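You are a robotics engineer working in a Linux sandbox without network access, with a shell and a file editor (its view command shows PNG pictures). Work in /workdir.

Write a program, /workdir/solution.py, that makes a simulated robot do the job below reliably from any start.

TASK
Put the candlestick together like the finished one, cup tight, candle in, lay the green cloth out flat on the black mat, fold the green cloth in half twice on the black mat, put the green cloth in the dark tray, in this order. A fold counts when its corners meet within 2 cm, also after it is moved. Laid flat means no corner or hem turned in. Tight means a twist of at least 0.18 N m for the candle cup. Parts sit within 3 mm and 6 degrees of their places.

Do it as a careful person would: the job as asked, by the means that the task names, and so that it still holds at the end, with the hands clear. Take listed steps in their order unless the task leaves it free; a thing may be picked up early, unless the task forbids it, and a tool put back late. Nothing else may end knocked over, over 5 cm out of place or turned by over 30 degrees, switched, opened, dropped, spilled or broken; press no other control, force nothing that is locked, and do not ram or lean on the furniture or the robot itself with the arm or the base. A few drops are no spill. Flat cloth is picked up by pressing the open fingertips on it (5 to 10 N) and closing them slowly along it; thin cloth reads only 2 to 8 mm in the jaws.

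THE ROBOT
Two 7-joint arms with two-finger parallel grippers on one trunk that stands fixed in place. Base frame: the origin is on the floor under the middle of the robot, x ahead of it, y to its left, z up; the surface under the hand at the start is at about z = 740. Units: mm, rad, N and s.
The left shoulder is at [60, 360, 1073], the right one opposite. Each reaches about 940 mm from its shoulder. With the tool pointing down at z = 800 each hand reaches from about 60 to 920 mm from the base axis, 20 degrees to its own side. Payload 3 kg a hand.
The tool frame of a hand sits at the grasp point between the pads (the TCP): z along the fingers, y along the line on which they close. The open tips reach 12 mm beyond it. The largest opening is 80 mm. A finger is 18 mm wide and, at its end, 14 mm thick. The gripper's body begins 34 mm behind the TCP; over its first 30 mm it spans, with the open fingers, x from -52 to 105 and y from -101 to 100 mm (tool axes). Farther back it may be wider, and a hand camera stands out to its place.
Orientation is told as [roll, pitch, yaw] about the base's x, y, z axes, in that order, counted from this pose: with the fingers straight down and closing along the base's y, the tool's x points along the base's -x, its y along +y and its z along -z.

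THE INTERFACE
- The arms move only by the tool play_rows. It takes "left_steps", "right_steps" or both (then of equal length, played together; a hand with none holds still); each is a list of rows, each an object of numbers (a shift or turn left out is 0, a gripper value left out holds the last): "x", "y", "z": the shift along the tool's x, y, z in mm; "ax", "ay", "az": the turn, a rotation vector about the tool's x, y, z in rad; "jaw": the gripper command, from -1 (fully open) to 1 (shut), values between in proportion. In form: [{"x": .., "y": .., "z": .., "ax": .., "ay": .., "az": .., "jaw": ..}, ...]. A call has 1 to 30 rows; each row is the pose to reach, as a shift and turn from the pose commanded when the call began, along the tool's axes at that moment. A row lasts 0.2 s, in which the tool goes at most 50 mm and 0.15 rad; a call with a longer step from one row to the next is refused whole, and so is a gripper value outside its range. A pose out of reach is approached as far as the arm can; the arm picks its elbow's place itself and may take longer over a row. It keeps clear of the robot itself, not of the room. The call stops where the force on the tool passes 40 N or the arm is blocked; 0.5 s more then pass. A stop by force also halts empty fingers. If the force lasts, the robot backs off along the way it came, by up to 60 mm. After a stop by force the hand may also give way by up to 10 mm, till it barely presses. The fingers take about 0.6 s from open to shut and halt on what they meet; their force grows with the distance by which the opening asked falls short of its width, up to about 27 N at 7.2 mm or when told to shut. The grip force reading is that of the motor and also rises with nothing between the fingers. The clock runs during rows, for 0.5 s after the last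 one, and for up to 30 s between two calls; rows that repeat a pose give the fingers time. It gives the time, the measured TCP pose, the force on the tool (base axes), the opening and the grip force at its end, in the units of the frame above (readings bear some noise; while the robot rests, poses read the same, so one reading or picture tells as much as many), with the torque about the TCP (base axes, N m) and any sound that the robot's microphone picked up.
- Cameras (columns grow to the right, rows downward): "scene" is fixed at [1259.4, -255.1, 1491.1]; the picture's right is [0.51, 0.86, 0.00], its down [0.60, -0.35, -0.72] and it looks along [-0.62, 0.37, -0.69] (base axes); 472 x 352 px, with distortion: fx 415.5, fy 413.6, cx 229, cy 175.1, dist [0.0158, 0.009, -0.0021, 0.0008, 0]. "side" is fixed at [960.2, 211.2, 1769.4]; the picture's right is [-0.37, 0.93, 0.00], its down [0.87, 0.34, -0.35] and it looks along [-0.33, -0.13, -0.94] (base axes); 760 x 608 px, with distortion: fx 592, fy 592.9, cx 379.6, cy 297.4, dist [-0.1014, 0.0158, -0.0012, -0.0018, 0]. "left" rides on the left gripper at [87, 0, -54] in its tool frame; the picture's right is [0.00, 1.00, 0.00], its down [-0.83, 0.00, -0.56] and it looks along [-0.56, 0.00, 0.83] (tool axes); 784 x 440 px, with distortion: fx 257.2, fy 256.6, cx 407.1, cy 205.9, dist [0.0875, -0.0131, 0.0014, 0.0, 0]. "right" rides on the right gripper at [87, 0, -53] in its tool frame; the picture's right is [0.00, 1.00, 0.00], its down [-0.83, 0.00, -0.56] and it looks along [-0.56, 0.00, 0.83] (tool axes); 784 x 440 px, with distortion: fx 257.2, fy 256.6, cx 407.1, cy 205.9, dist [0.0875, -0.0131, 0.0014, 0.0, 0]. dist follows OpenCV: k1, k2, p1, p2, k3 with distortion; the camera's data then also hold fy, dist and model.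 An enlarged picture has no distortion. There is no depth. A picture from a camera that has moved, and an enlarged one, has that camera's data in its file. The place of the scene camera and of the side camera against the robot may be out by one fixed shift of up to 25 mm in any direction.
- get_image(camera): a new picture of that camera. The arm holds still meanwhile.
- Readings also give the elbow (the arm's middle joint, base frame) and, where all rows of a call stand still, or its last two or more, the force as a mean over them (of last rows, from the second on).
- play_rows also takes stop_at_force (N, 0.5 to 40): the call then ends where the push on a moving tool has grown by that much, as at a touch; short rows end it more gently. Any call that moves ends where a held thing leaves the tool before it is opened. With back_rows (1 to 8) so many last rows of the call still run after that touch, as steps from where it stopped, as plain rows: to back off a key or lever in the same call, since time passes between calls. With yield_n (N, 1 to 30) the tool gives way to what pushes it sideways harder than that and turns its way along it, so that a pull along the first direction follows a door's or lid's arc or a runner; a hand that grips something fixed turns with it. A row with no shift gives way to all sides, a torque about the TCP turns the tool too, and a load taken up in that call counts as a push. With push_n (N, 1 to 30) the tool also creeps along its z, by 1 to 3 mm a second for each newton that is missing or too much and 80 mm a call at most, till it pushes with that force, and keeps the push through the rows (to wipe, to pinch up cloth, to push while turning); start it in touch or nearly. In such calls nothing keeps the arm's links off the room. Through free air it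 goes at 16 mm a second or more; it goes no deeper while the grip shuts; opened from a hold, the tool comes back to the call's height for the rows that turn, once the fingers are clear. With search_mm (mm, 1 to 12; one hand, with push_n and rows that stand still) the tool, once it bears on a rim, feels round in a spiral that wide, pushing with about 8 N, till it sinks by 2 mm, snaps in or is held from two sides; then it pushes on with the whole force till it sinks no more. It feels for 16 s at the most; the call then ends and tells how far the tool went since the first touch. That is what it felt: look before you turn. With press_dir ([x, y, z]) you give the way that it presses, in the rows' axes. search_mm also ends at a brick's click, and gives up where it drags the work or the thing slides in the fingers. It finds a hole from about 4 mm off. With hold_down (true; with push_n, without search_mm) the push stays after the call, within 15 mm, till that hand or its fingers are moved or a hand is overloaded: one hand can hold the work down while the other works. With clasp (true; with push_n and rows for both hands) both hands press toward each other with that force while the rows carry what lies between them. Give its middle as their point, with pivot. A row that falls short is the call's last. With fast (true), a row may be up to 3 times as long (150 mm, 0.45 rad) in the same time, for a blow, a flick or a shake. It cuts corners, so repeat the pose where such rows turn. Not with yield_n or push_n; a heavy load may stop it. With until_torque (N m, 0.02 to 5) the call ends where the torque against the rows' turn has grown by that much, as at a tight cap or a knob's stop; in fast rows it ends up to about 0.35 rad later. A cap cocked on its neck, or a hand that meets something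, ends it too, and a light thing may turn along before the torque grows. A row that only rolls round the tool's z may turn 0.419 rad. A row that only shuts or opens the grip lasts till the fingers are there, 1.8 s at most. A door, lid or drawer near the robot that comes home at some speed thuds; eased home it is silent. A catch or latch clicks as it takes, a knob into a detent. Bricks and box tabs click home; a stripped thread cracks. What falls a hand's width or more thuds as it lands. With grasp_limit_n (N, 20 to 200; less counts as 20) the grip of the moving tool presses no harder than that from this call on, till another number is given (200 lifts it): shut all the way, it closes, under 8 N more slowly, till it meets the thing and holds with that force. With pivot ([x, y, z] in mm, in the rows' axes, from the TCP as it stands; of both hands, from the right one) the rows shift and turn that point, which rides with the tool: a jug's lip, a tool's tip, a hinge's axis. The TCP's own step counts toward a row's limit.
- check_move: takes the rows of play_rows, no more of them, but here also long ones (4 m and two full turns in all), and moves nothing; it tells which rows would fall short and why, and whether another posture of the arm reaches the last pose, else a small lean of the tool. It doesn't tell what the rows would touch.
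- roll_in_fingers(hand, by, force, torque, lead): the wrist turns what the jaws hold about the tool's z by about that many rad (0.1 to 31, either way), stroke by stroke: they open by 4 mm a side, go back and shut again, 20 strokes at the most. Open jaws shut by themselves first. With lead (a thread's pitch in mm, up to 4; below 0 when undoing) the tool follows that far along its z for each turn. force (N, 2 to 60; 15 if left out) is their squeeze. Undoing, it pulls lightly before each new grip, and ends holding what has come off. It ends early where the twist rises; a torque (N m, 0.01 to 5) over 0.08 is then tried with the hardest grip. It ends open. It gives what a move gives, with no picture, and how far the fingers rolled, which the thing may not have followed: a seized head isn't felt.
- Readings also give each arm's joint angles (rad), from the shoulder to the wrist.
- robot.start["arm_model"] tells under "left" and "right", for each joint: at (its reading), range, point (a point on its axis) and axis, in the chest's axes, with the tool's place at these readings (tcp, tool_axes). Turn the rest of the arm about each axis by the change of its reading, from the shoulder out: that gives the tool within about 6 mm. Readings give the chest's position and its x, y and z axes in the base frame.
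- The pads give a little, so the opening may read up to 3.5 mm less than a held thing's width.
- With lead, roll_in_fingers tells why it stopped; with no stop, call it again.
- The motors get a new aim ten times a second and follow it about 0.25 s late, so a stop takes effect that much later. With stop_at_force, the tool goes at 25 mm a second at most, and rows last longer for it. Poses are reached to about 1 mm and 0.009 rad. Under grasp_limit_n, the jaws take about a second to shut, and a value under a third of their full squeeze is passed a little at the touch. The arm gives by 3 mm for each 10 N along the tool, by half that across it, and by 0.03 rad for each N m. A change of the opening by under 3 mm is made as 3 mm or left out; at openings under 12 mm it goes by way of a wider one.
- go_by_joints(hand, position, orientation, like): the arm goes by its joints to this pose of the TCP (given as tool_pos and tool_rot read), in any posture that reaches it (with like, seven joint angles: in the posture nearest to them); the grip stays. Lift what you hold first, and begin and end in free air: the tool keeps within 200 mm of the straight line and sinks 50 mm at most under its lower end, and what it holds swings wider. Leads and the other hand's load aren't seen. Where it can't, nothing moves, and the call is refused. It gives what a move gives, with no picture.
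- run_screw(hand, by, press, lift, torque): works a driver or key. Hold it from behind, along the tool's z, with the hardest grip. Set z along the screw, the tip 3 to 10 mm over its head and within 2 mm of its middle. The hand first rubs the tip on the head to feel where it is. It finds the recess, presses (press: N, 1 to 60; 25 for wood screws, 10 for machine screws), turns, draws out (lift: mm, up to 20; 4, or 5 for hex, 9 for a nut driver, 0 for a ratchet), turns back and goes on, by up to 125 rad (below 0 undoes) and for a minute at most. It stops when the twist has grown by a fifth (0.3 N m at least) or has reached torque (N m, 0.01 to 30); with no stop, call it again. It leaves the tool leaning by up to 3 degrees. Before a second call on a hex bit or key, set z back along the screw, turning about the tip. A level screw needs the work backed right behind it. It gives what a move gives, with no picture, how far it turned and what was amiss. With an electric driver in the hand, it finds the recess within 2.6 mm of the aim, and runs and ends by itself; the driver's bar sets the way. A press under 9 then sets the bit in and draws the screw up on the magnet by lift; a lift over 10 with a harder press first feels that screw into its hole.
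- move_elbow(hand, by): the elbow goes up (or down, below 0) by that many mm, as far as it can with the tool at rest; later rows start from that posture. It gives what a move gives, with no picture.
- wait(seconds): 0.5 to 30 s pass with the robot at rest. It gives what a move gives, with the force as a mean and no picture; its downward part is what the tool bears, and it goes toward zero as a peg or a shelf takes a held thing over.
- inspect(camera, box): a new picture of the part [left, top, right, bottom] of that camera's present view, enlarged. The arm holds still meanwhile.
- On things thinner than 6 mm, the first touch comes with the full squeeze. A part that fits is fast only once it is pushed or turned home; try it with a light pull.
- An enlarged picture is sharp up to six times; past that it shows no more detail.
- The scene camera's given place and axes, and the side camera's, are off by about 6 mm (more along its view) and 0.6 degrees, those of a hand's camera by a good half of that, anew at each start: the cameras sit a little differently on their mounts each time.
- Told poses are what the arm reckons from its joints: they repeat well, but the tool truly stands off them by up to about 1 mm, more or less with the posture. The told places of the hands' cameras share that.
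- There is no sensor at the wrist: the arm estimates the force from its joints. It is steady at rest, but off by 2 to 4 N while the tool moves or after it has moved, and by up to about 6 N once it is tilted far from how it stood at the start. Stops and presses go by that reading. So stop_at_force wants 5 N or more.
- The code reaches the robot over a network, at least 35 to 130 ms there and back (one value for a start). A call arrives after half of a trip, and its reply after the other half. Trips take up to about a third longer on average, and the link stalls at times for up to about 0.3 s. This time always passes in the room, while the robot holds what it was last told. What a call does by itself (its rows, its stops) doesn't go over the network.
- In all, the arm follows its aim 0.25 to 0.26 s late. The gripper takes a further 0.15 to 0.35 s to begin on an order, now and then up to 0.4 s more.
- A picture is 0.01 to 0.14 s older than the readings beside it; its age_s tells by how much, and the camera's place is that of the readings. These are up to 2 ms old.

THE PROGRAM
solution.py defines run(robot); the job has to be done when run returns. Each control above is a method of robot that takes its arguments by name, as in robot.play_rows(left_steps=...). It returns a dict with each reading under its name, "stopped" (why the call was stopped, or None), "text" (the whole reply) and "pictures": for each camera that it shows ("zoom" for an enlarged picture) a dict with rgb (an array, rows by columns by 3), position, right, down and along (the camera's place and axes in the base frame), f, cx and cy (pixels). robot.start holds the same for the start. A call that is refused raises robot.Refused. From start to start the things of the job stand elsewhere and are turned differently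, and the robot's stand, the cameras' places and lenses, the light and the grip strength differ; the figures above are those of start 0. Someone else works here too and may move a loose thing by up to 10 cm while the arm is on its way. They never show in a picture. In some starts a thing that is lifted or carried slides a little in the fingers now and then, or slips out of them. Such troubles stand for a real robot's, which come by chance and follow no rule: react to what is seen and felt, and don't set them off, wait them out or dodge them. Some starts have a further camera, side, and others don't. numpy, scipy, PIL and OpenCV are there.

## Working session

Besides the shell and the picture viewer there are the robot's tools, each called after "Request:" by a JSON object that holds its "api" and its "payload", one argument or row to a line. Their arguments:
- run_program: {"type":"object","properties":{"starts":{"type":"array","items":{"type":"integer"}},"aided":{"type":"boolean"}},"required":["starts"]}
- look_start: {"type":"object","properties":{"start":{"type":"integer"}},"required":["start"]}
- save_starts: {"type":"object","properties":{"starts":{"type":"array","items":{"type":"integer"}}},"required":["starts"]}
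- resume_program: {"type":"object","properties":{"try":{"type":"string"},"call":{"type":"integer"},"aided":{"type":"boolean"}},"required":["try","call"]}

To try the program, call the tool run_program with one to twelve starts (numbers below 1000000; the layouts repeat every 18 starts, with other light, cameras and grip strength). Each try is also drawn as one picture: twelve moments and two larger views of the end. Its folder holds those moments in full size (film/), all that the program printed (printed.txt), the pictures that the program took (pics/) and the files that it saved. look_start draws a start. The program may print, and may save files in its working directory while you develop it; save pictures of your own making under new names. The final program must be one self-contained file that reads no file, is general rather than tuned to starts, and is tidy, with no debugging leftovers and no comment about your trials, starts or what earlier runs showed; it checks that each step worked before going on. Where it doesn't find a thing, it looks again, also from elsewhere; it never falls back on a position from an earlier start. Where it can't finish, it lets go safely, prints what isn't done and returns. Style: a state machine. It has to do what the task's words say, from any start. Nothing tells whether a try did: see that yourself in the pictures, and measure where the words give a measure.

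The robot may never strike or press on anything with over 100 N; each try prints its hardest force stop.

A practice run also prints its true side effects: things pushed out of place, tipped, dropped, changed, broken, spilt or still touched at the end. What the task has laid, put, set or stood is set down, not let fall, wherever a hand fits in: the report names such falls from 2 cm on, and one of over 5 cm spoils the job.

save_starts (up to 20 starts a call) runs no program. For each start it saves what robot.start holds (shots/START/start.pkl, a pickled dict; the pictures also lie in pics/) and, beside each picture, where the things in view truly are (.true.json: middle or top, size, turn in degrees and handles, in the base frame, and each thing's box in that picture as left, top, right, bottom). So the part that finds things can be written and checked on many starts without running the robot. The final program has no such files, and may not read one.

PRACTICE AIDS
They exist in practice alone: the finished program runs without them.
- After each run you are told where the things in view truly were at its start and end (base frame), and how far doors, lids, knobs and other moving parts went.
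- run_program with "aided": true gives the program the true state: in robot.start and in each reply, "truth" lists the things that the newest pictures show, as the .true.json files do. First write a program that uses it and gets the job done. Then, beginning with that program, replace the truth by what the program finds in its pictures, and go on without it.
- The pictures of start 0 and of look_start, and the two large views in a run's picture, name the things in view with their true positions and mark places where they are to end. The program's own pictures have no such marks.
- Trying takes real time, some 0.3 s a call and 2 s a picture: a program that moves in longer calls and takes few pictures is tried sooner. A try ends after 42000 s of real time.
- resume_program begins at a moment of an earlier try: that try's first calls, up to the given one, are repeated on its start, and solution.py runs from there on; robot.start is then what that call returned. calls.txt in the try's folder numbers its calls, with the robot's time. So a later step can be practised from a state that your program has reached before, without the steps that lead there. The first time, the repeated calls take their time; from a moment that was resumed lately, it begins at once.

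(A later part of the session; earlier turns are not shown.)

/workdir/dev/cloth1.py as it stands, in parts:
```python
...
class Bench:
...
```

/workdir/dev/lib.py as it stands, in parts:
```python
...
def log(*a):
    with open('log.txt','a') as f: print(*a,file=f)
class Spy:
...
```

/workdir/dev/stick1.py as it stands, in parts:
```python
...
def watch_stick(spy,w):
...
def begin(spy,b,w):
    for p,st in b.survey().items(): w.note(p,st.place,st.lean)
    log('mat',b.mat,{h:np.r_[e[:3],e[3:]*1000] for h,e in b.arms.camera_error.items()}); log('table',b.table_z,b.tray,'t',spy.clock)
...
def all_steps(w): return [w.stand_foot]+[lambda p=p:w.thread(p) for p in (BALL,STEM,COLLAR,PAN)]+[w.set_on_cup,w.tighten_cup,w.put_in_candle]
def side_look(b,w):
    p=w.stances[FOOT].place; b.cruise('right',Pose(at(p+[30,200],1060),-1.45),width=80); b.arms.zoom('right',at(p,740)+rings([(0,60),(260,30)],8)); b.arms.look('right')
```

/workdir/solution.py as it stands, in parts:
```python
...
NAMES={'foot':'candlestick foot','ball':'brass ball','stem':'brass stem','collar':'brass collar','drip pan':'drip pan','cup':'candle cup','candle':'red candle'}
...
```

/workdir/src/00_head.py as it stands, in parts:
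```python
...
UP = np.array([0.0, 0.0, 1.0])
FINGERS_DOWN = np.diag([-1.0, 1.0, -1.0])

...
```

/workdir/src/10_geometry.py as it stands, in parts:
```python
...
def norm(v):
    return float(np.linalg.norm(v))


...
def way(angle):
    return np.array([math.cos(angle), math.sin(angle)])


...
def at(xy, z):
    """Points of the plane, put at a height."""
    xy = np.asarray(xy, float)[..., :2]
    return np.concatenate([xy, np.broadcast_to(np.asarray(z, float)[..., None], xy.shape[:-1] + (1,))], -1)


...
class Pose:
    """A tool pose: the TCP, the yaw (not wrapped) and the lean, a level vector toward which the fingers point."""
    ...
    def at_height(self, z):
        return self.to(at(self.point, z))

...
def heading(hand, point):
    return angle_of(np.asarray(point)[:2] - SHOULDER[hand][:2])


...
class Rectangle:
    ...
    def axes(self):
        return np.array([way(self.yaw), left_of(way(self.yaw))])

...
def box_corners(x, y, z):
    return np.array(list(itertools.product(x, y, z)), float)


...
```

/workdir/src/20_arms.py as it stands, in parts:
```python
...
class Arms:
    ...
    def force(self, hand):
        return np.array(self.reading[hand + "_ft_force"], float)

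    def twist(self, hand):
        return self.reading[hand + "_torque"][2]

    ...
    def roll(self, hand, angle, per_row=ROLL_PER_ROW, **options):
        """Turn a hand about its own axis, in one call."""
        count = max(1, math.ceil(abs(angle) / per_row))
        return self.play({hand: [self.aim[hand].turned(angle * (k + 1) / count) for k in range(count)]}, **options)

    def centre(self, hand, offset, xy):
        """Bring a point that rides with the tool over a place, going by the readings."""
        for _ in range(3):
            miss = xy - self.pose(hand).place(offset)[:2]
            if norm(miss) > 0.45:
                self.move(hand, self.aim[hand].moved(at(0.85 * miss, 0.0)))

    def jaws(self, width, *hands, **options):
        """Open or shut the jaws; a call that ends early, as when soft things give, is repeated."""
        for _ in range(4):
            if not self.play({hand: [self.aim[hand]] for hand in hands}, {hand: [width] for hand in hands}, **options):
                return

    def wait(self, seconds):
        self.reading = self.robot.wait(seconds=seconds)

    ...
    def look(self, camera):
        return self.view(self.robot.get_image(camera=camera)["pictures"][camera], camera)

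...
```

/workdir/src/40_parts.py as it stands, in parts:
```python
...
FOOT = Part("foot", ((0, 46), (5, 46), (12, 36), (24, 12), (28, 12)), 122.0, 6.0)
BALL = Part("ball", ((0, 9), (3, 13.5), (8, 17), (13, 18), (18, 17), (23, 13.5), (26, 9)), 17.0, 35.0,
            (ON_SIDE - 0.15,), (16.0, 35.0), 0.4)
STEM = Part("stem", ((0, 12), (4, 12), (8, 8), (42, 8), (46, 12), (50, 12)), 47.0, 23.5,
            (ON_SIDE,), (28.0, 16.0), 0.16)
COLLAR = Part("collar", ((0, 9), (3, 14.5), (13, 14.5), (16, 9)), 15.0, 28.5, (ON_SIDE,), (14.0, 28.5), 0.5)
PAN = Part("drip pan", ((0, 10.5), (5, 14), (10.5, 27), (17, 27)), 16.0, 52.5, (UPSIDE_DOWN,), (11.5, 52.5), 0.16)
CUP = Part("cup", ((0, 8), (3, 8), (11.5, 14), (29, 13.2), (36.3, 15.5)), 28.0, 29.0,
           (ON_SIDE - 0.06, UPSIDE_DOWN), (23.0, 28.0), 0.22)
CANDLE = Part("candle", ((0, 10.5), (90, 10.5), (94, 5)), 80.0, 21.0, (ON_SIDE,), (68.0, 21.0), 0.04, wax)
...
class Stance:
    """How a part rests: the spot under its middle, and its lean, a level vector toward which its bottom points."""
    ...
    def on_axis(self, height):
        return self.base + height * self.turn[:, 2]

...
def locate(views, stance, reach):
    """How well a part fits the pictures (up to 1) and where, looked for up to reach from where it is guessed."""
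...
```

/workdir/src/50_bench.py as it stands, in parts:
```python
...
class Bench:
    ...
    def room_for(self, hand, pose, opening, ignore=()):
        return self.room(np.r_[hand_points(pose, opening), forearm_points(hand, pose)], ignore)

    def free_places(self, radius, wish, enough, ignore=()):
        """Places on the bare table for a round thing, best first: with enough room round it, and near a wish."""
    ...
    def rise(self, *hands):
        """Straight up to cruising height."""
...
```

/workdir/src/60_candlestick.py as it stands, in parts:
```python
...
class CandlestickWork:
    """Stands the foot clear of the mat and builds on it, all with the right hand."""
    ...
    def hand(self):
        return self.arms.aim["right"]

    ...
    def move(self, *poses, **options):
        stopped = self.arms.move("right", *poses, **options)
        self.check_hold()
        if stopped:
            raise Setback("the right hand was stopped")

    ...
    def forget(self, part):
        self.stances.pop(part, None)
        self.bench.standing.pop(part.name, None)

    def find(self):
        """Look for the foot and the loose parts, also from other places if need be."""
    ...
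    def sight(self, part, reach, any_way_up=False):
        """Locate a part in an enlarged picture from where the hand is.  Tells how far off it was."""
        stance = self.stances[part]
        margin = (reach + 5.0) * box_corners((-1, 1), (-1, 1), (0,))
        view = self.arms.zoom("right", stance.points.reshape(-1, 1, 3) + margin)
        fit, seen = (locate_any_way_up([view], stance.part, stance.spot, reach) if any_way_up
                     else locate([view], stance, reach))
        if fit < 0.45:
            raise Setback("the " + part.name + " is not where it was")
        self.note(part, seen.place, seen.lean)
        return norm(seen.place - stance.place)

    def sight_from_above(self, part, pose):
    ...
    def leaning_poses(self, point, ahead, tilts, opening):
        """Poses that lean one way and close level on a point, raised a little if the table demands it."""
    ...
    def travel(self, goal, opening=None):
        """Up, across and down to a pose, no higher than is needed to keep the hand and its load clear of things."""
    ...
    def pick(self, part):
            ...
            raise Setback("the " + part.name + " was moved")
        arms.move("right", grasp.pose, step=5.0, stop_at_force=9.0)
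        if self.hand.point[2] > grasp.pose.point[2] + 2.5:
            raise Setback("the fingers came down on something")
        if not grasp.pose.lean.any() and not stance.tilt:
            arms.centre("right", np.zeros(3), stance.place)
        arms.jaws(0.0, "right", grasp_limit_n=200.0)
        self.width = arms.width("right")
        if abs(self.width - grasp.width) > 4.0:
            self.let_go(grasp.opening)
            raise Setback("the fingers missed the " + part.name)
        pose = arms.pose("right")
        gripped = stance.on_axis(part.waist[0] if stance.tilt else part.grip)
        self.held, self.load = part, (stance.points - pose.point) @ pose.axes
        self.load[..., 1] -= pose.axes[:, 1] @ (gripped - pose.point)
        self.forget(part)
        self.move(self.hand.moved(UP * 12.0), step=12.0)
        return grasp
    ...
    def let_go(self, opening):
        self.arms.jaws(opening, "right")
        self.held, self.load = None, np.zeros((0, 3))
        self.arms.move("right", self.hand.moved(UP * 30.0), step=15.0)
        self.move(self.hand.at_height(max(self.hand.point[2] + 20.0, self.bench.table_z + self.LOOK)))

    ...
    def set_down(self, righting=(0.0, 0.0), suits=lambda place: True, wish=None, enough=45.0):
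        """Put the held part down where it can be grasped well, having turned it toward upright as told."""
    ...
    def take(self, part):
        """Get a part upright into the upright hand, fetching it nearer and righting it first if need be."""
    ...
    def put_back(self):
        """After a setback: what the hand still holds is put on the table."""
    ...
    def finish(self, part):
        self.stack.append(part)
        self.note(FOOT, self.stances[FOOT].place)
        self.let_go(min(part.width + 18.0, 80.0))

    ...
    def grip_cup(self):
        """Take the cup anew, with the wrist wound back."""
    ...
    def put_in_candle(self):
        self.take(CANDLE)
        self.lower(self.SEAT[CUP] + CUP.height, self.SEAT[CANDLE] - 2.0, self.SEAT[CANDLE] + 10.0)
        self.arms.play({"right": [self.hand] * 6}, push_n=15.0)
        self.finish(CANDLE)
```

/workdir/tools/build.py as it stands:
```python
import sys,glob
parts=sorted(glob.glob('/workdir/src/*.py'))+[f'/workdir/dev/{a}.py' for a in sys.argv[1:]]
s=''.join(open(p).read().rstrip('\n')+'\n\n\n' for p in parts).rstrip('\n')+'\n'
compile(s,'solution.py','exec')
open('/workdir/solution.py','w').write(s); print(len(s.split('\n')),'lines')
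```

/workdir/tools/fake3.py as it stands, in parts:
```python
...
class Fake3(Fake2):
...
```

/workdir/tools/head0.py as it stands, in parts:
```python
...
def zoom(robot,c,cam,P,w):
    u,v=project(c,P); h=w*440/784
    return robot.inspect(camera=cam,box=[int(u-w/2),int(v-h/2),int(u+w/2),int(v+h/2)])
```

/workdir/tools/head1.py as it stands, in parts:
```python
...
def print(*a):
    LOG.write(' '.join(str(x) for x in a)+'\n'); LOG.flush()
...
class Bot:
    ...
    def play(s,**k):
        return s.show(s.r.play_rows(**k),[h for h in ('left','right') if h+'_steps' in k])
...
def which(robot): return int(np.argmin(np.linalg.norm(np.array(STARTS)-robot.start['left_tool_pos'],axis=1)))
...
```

```bash
cd /tmp/w2; for k in 24 27 28; do echo == $k; grep -n -B12 -m1 "fingers missed" log$k.txt | cut -c1-190; done; cd /workdir; grep -n "def clear_way" src/60_candlestick.py
```

```text
== 24
144-  #108 check_move {} t=0.0 rt=63
145-  #109 play_rows {} t=0.0 rt=63 |r n1 [np.float64(714.3958829197634), np.float64(-296.1342787852151), np.float64(953.0122019553354)] [np.float64(0.0), np.float64(0.0), np.float64(2.48507
146-  #110 play_rows {} t=0.0 rt=63 |r n11 [np.float64(714.3958829197634), np.float64(-296.1342787852151), np.float64(953.0122019553354)] [np.float64(0.0), np.float64(0.0), np.float64(-1.456
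147-  #111 play_rows {} t=0.0 rt=63 |r n1 [np.float64(717.2547269045624), np.float64(-300.85816834469426), np.float64(953.0122019553354)] [np.float64(0.0), np.float64(0.0), np.float64(-1.456
148-  #112 play_rows {} t=0.0 rt=63 |r n5 [np.float64(717.2547269045624), np.float64(-300.85816834469426), np.float64(786.0111593704116)] [np.float64(0.0), np.float64(0.0), np.float64(-1.456
149-  #113 inspect {'camera': 'right', 'box': [256, 160, 543, 321]} t=0.0 rt=63
150-SIGHT 113 stem 1 z786 yaw-1.46 fit 0.92 at 715.56 -298.32 moved -0.22 -0.07 lean 1.57 2.09 truth None None None
151-  #114 play_rows {'stop_at_force': 9.0} t=0.0 rt=63 |r n7 [np.float64(717.2547269045624), np.float64(-300.85816834469426), np.float64(752.0)] [np.float64(0.0), np.float64(0.0), np.float6
152-  #115 play_rows {'grasp_limit_n': 200.0} t=0.0 rt=63 |r n1 [np.float64(717.2547269045624), np.float64(-300.85816834469426), np.float64(752.0)] [np.float64(0.0), np.float64(0.0), np.floa
153-  #116 play_rows {} t=0.0 rt=63 |r n1 [np.float64(717.2547269045624), np.float64(-300.85816834469426), np.float64(752.0)] [np.float64(0.0), np.float64(0.0), np.float64(-1.45651864051292)
154-  #117 play_rows {} t=0.0 rt=63 |r n2 [np.float64(717.2547269045624), np.float64(-300.85816834469426), np.float64(782.0)] [np.float64(0.0), np.float64(0.0), np.float64(-1.45651864051292)
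155-  #118 play_rows {} t=0.0 rt=64 |r n5 [np.float64(717.2547269045624), np.float64(-300.85816834469426), np.float64(953.0122019553353)] [np.float64(0.0), np.float64(0.0), np.float64(-1.456
156:SETBACK the fingers missed the stem
== 27
305-  #225 inspect {'camera': 'right', 'box': [321, 83, 496, 181]} t=0.0 rt=205
306-SIGHT 225 cup 4 z953 yaw2.46 fit 0.90 at 801.37 -242.12 moved 0.00 -0.39 lean 1.51 2.03 truth None None None
307-  #226 check_move {} t=0.0 rt=206
308-  #227 play_rows {} t=0.0 rt=206 |r n1 [np.float64(803.5018388113523), np.float64(-246.47056386430592), np.float64(953.0162630624807)] [np.float64(0.0), np.float64(0.0), np.float64(2.427
309-  #228 play_rows {} t=0.0 rt=206 |r n5 [np.float64(803.5018388113523), np.float64(-246.47056386430592), np.float64(792.8904040876904)] [np.float64(0.0), np.float64(0.0), np.float64(2.427
310-  #229 inspect {'camera': 'right', 'box': [288, 171, 535, 309]} t=0.0 rt=206
311-SIGHT 229 cup 4 z793 yaw2.43 fit 0.92 at 801.44 -241.90 moved 0.07 0.22 lean 1.51 2.03 truth None None None
312-  #230 play_rows {'stop_at_force': 9.0} t=0.0 rt=206 |r n9 [np.float64(803.5018388113523), np.float64(-246.47056386430592), np.float64(752.6558122889089)] [np.float64(0.0), np.float64(0.
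313-  #231 play_rows {'grasp_limit_n': 200.0} t=0.0 rt=206 |r n1 [np.float64(803.5018388113523), np.float64(-246.47056386430592), np.float64(752.6558122889089)] [np.float64(0.0), np.float64(
314-  #232 play_rows {} t=0.0 rt=206 |r n1 [np.float64(803.5018388113523), np.float64(-246.47056386430592), np.float64(752.6558122889089)] [np.float64(0.0), np.float64(0.0), np.float64(2.427
315-  #233 play_rows {} t=0.0 rt=206 |r n2 [np.float64(803.5018388113523), np.float64(-246.47056386430592), np.float64(782.6558122889089)] [np.float64(0.0), np.float64(0.0), np.float64(2.427
316-  #234 play_rows {} t=0.0 rt=206 |r n5 [np.float64(803.5018388113523), np.float64(-246.47056386430592), np.float64(953.0162630624807)] [np.float64(0.0), np.float64(0.0), np.float64(2.427
317:SETBACK the fingers missed the cup
== 28
373-  #271 inspect {'camera': 'right', 'box': [311, 34, 498, 139]} t=0.0 rt=271
374-SIGHT 271 candle 5 z1058 yaw0.60 fit 0.91 at 899.00 -252.69 moved 0.52 0.52 lean 1.57 0.20 truth None None None
375-  #272 check_move {} t=0.0 rt=271
376-  #273 play_rows {} t=0.0 rt=271 |r n3 [np.float64(878.4110890523825), np.float64(-256.8279191867526), np.float64(1058.0122019553355)] [np.float64(-2.220446049250313e-16), np.float64(-0.
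377-  #274 play_rows {} t=0.0 rt=271 |r n7 [np.float64(878.4110890523825), np.float64(-256.8279191867527), np.float64(782.970252744925)] [np.float64(-2.7755575615628914e-16), np.float64(-0.3
378-  #275 inspect {'camera': 'right', 'box': [280, 155, 548, 305]} t=0.0 rt=271
379-SIGHT 275 candle 5 z783 yaw0.60 fit 0.94 at 898.78 -252.76 moved -0.22 -0.07 lean 1.57 0.20 truth None None None
380-  #276 play_rows {'stop_at_force': 9.0} t=0.0 rt=271 |r n6 [np.float64(878.4110890523825), np.float64(-256.8279191867527), np.float64(754.9469153511211)] [np.float64(-2.7755575615628914e
381-  #277 play_rows {'grasp_limit_n': 200.0} t=0.0 rt=271 |r n1 [np.float64(878.4110890523825), np.float64(-256.8279191867527), np.float64(754.9469153511211)] [np.float64(-2.775557561562891
382-  #278 play_rows {} t=0.0 rt=271 |r n1 [np.float64(878.4110890523825), np.float64(-256.8279191867527), np.float64(754.9469153511211)] [np.float64(-2.7755575615628914e-16), np.float64(-0.
383-  #279 play_rows {} t=0.0 rt=271 |r n2 [np.float64(878.4110890523825), np.float64(-256.8279191867527), np.float64(784.9469153511211)] [np.float64(-2.7755575615628914e-16), np.float64(-0.
384-  #280 play_rows {} t=0.0 rt=271 |r n5 [np.float64(878.4110890523825), np.float64(-256.8279191867527), np.float64(953.0122019553354)] [np.float64(-2.7755575615628914e-16), np.float64(-0.
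385:SETBACK the fingers missed the candle
335:    def clear_way(self, part):
```

```bash
cd /workdir; python - <<'E'
p='src/60_candlestick.py'; s=open(p).read()
s=s.replace("        if abs(self.width - grasp.width) > 4.0:\n            self.let_go(grasp.opening)","        if not -4.0 < self.width - grasp.width < (18.0 if stance.tilt else 4.0):\n            self.let_go(grasp.opening)")
s=s.replace('''        self.finish(CANDLE)
''','''        self.finish(CANDLE)

    def candle_is_in(self):
        """Whether the candle is seen standing on the foot's axis, as deep as the cup lets it."""
        self.sight_from_above(FOOT, Pose(self.stances[FOOT].spot + (self.LOOK + 80.0) * UP, self.hand.yaw))
        seated = Stance(CANDLE, self.stances[FOOT].spot + self.SEAT[CANDLE] * UP)
        fit, seen = locate([self.arms.zoom("right", seated.points.reshape(-1, 1, 3) + 12.0 * SQUARE)], seated, 8.0)
        return fit > 0.45 and norm(seen.place - seated.place) < 4.0
''')
s=s.replace("margin = (reach + 5.0) * box_corners((-1, 1), (-1, 1), (0,))\n        view = self.arms.zoom(\"right\", stance.points.reshape(-1, 1, 3) + margin)","view = self.arms.zoom(\"right\", stance.points.reshape(-1, 1, 3) + (reach + 5.0) * SQUARE)")
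open(p,'w').write(s)
p='src/00_head.py'; s=open(p).read()
s=s.replace("FINGERS_DOWN =","SQUARE = np.array([[-1.0, -1.0, 0.0], [1.0, -1.0, 0.0], [1.0, 1.0, 0.0], [-1.0, 1.0, 0.0]])\nFINGERS_DOWN =")
open(p,'w').write(s)
E
cat > dev/stick2.py <<'E'
def topple(w,part,total):
    b=w.bench; a=w.arms; w.take(part); w.set_down(wish=np.array([690.,b.mat.centre[1]-290]))
    st=w.stances[part]; out=heading('right',st.place); first=0.45 if total>1.5 else 0.0
    ps=[p for d in (0,.4,-.4,.8,-.8) for p in w.leaning_poses(st.on_axis(part.grip),out+d,[first],60.) if p.axes[2,0]<=1e-9 and b.room_for('right',p,part.width+20,(part.name,))>5]
    p=ps[0]; w.travel(p.at_height(900),part.width+20); w.move(p,step=15); a.jaws(0,'right'); w.forget(part)
    place=b.free_places(45,st.place,40)[0]
    sw=[Pose(at(place,740+(78 if total>1.5 else 50 if part is not CANDLE else 62)),heading('right',place)+math.pi+d,(total-first)*way(heading('right',place)+d)) for d in (0,-.3,-.6)]
    g=max(sw,key=lambda q:min(b.room_for('right',q,60),15))
    w.move(w.hand.at_height(950)); w.move(g.at_height(950)); w.move(g,step=20); a.jaws(70,'right'); a.wait(1.0); b.rise('right'); w.find()
    log('TOPPLED',part.name,w.stances[part].tilt)
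def calibrate(spy,w,tag,pushes):
    a=w.arms
    for push in pushes:
        w.grip_cup(); y0=[spy.truth.get(NAMES[n],{}).get('yaw') for n in('foot','cup')]; h0=w.hand.yaw
        T=[]; a.play({'right':[w.hand]*4},push_n=push)
        for i in range(6):
            a.roll('right',-0.15,0.15,push_n=push); T.append(a.twist('right'))
        a.look('right'); y1=[spy.truth.get(NAMES[n],{}).get('yaw') for n in('foot','cup')]
        log('CAL',tag,push,'T',np.round(T,2).tolist(),'mean',round(np.mean(T),3),'F',a.force('right'),'grip',a.reading['right_gripper_force'],'yaw',y0,y1,'hand',round(math.degrees(w.hand.yaw-h0)),'z',round(w.hand.point[2],1))
def run(robot):
    k=which(robot); spy=Spy(robot); b=Bench(spy); w=CandlestickWork(b); watch_stick(spy,w)
    plan={0:[(PAN,1.9)],1:[(STEM,1.2)],2:[(CUP,1.2)],3:[(CANDLE,0.9)],4:[(COLLAR,1.55)],5:[(BALL,1.55)],6:[(PAN,1.9)],7:[(STEM,1.2)],8:[(CUP,1.9)],10:[(CANDLE,0.9)]}.get(k,[])
    try:
        begin(spy,b,w); steps=all_steps(w); tight=steps[6]
        for part,t in plan:
            def f(part=part,t=t):
                try: topple(w,part,t)
                except Exception: log(_tb.format_exc()); w.put_back(); w.find()
            steps.insert(1+[BALL,STEM,COLLAR,PAN,CUP,None,CANDLE].index(part),f)
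        i=steps.index(tight); steps[i:i+1]=[lambda:calibrate(spy,w,'free',[20.]),tight,lambda:(calibrate(spy,w,'tight',[20.,28.,12.,5.]),w.let_go(47.))]
        ok=do(w,steps); 
        if ok: log('CANDLE IN',w.candle_is_in(),w.last[0],w.last[1].place-w.stances[FOOT].place)
        print(k,ok,spy.clock); side_look(b,w)
    except Exception:
        log(_tb.format_exc()); print(_tb.format_exc()[-200:])
E
cat > /tmp/t8.py <<'E'
exec(open('/workdir/tools/fake3.py').read())
for d in 'lib stick1 stick2'.split(): exec(open(f'/workdir/dev/{d}.py').read())
for k in map(int,sys.argv[1:]):
    if os.path.exists('log.txt'): os.remove('log.txt')
    r=Fake3(k); which=lambda r,k=k:k; run(r); os.rename('log.txt',f'log{k}.txt'); print({a:round(b) for a,b in r.worst.items() if b<12},flush=True)
E
cd /tmp/w; (timeout 400 python /tmp/t8.py 0 3 > /tmp/o1.txt 2>&1 &) ; cd /tmp/w2; timeout 400 python /tmp/t8.py 1 4; sleep 20; cat /tmp/o1.txt; grep -h "TOPPLED\|CANDLE IN\|Error" /tmp/w/log[03].txt /tmp/w2/log[14].txt
```

```text
   dropped askew stem 1.2000000000000002
1 True 0.0
{'table': 6, 'drip pan': 11, 'candle': 7}
   dropped askew collar 0.24000003220158314
4 True 0.0
{'table': 0, 'drip pan': 6}
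0 True 0.0
{'table': 7, 'cup': 4}
   dropped askew candle 0.9000000000000001
3 True 0.0
{'table': 9}
CANDLE IN True 0.8866389393806458 [-0.2  0. ]
TOPPLED candle 1.5707963267948963
CANDLE IN True 0.882326066493988 [-0.1  0. ]
TOPPLED stem 1.5707963267948966
CANDLE IN True 0.8950424194335938 [-0.1 -0.1]
TOPPLED collar 1.5707963267948968
CANDLE IN True 0.8878238797187805 [-0.1  0. ]
```

```bash
cd /tmp/w; grep -A12 Traceback log0.txt | cut -c1-160; grep -v "^  #" log0.txt | grep -n "pan" | cut -c1-200 | head
```

```text
Traceback (most recent call last):
  File "<string>", line 27, in f
  File "<string>", line 5, in topple
  File "/workdir/src/60_candlestick.py", line 49, in move
    raise Setback("the right hand was stopped")
Setback: the right hand was stopped

  #134 play_rows {} t=0.0 rt=28 |r n1 [np.float64(690.0), np.float64(-195.00000000000003), np.float64(755.1550205693444)] [np.float64(1.1102230246251565e-16), n
  #135 play_rows {} t=0.0 rt=28 |r n8 [np.float64(690.0), np.float64(-195.00000000000003), np.float64(1058.0161483192028)] [np.float64(1.1102230246251565e-16), 
> find 
  #136 play_rows {} t=0.0 rt=28 |r n10 [np.float64(750.3946988101693), np.float64(-60.09038860363333), np.float64(1058.0161483192028)] [np.float64(0.0), np.floa
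  #137 get_image {'camera': 'right'} t=0.0 rt=29
  #138 play_rows {} t=0.0 rt=29 |r n6 [np.float64(630.3946988101693), np.float64(-40.0903886036333), np.float64(1058.0161483192028)] [np.float64(0.0), np.float6
43:> pick drip pan
44:SIGHT 117 drip pan 3 z953 yaw2.85 fit 0.93 at 631.04 -229.00 moved -0.13 0.00 lean 0.00 0.00 truth None None None
45:SIGHT 120 drip pan 3 z779 yaw2.85 fit 0.94 at 630.81 -228.93 moved -0.22 0.07 lean 0.00 0.00 truth None None None
57:< find t=0.0    cup[ 700.2 -282.8] candle[ 869.2 -250. ] foot[ 604.8 -390.5] drip pan[ 690. -195.]
58:> pick drip pan
59:SIGHT 148 drip pan 3 z953 yaw2.71 fit 0.92 at 690.00 -195.00 moved 0.00 0.00 lean 0.00 0.00 truth None None None
60:SIGHT 150 drip pan 3 z779 yaw2.71 fit 0.94 at 689.85 -194.93 moved -0.15 0.07 lean 0.00 0.00 truth None None None
```

```bash
cd /workdir; sed -i "s/w.move(p,step=15); a.jaws(0,'right')/w.move(p.moved(UP*12),step=20); a.move('right',p,step=5,stop_at_force=9.); a.jaws(0,'right')/; s/first=0.45 if total>1.5 else 0.0/first=0.45 if total>1.6 else 0.0/" dev/stick2.py; cd /tmp/w; (timeout 400 python /tmp/t8.py 0 > /tmp/o1.txt 2>&1 &) ; cd /tmp/w2; timeout 400 python /tmp/t8.py 8; sleep 10; cat /tmp/o1.txt; grep -h "TOPPLED\|CANDLE IN\|Traceback" /tmp/w/log0.txt /tmp/w2/log8.txt; cd /workdir; python tools/build.py lib stick1 stick2
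```

```text
   dropped askew cup 1.8999999999999992
8 True 0.0
{'table': 6}
0 True 0.0
{'table': 6, 'cup': 4}
TOPPLED drip pan 3.141592653589793
CANDLE IN True 0.8866389393806458 [-0.2  0. ]
TOPPLED cup 1.510796326794897
CANDLE IN True 0.8818038105964661 [-0.3  0.2]
2181 lines
```

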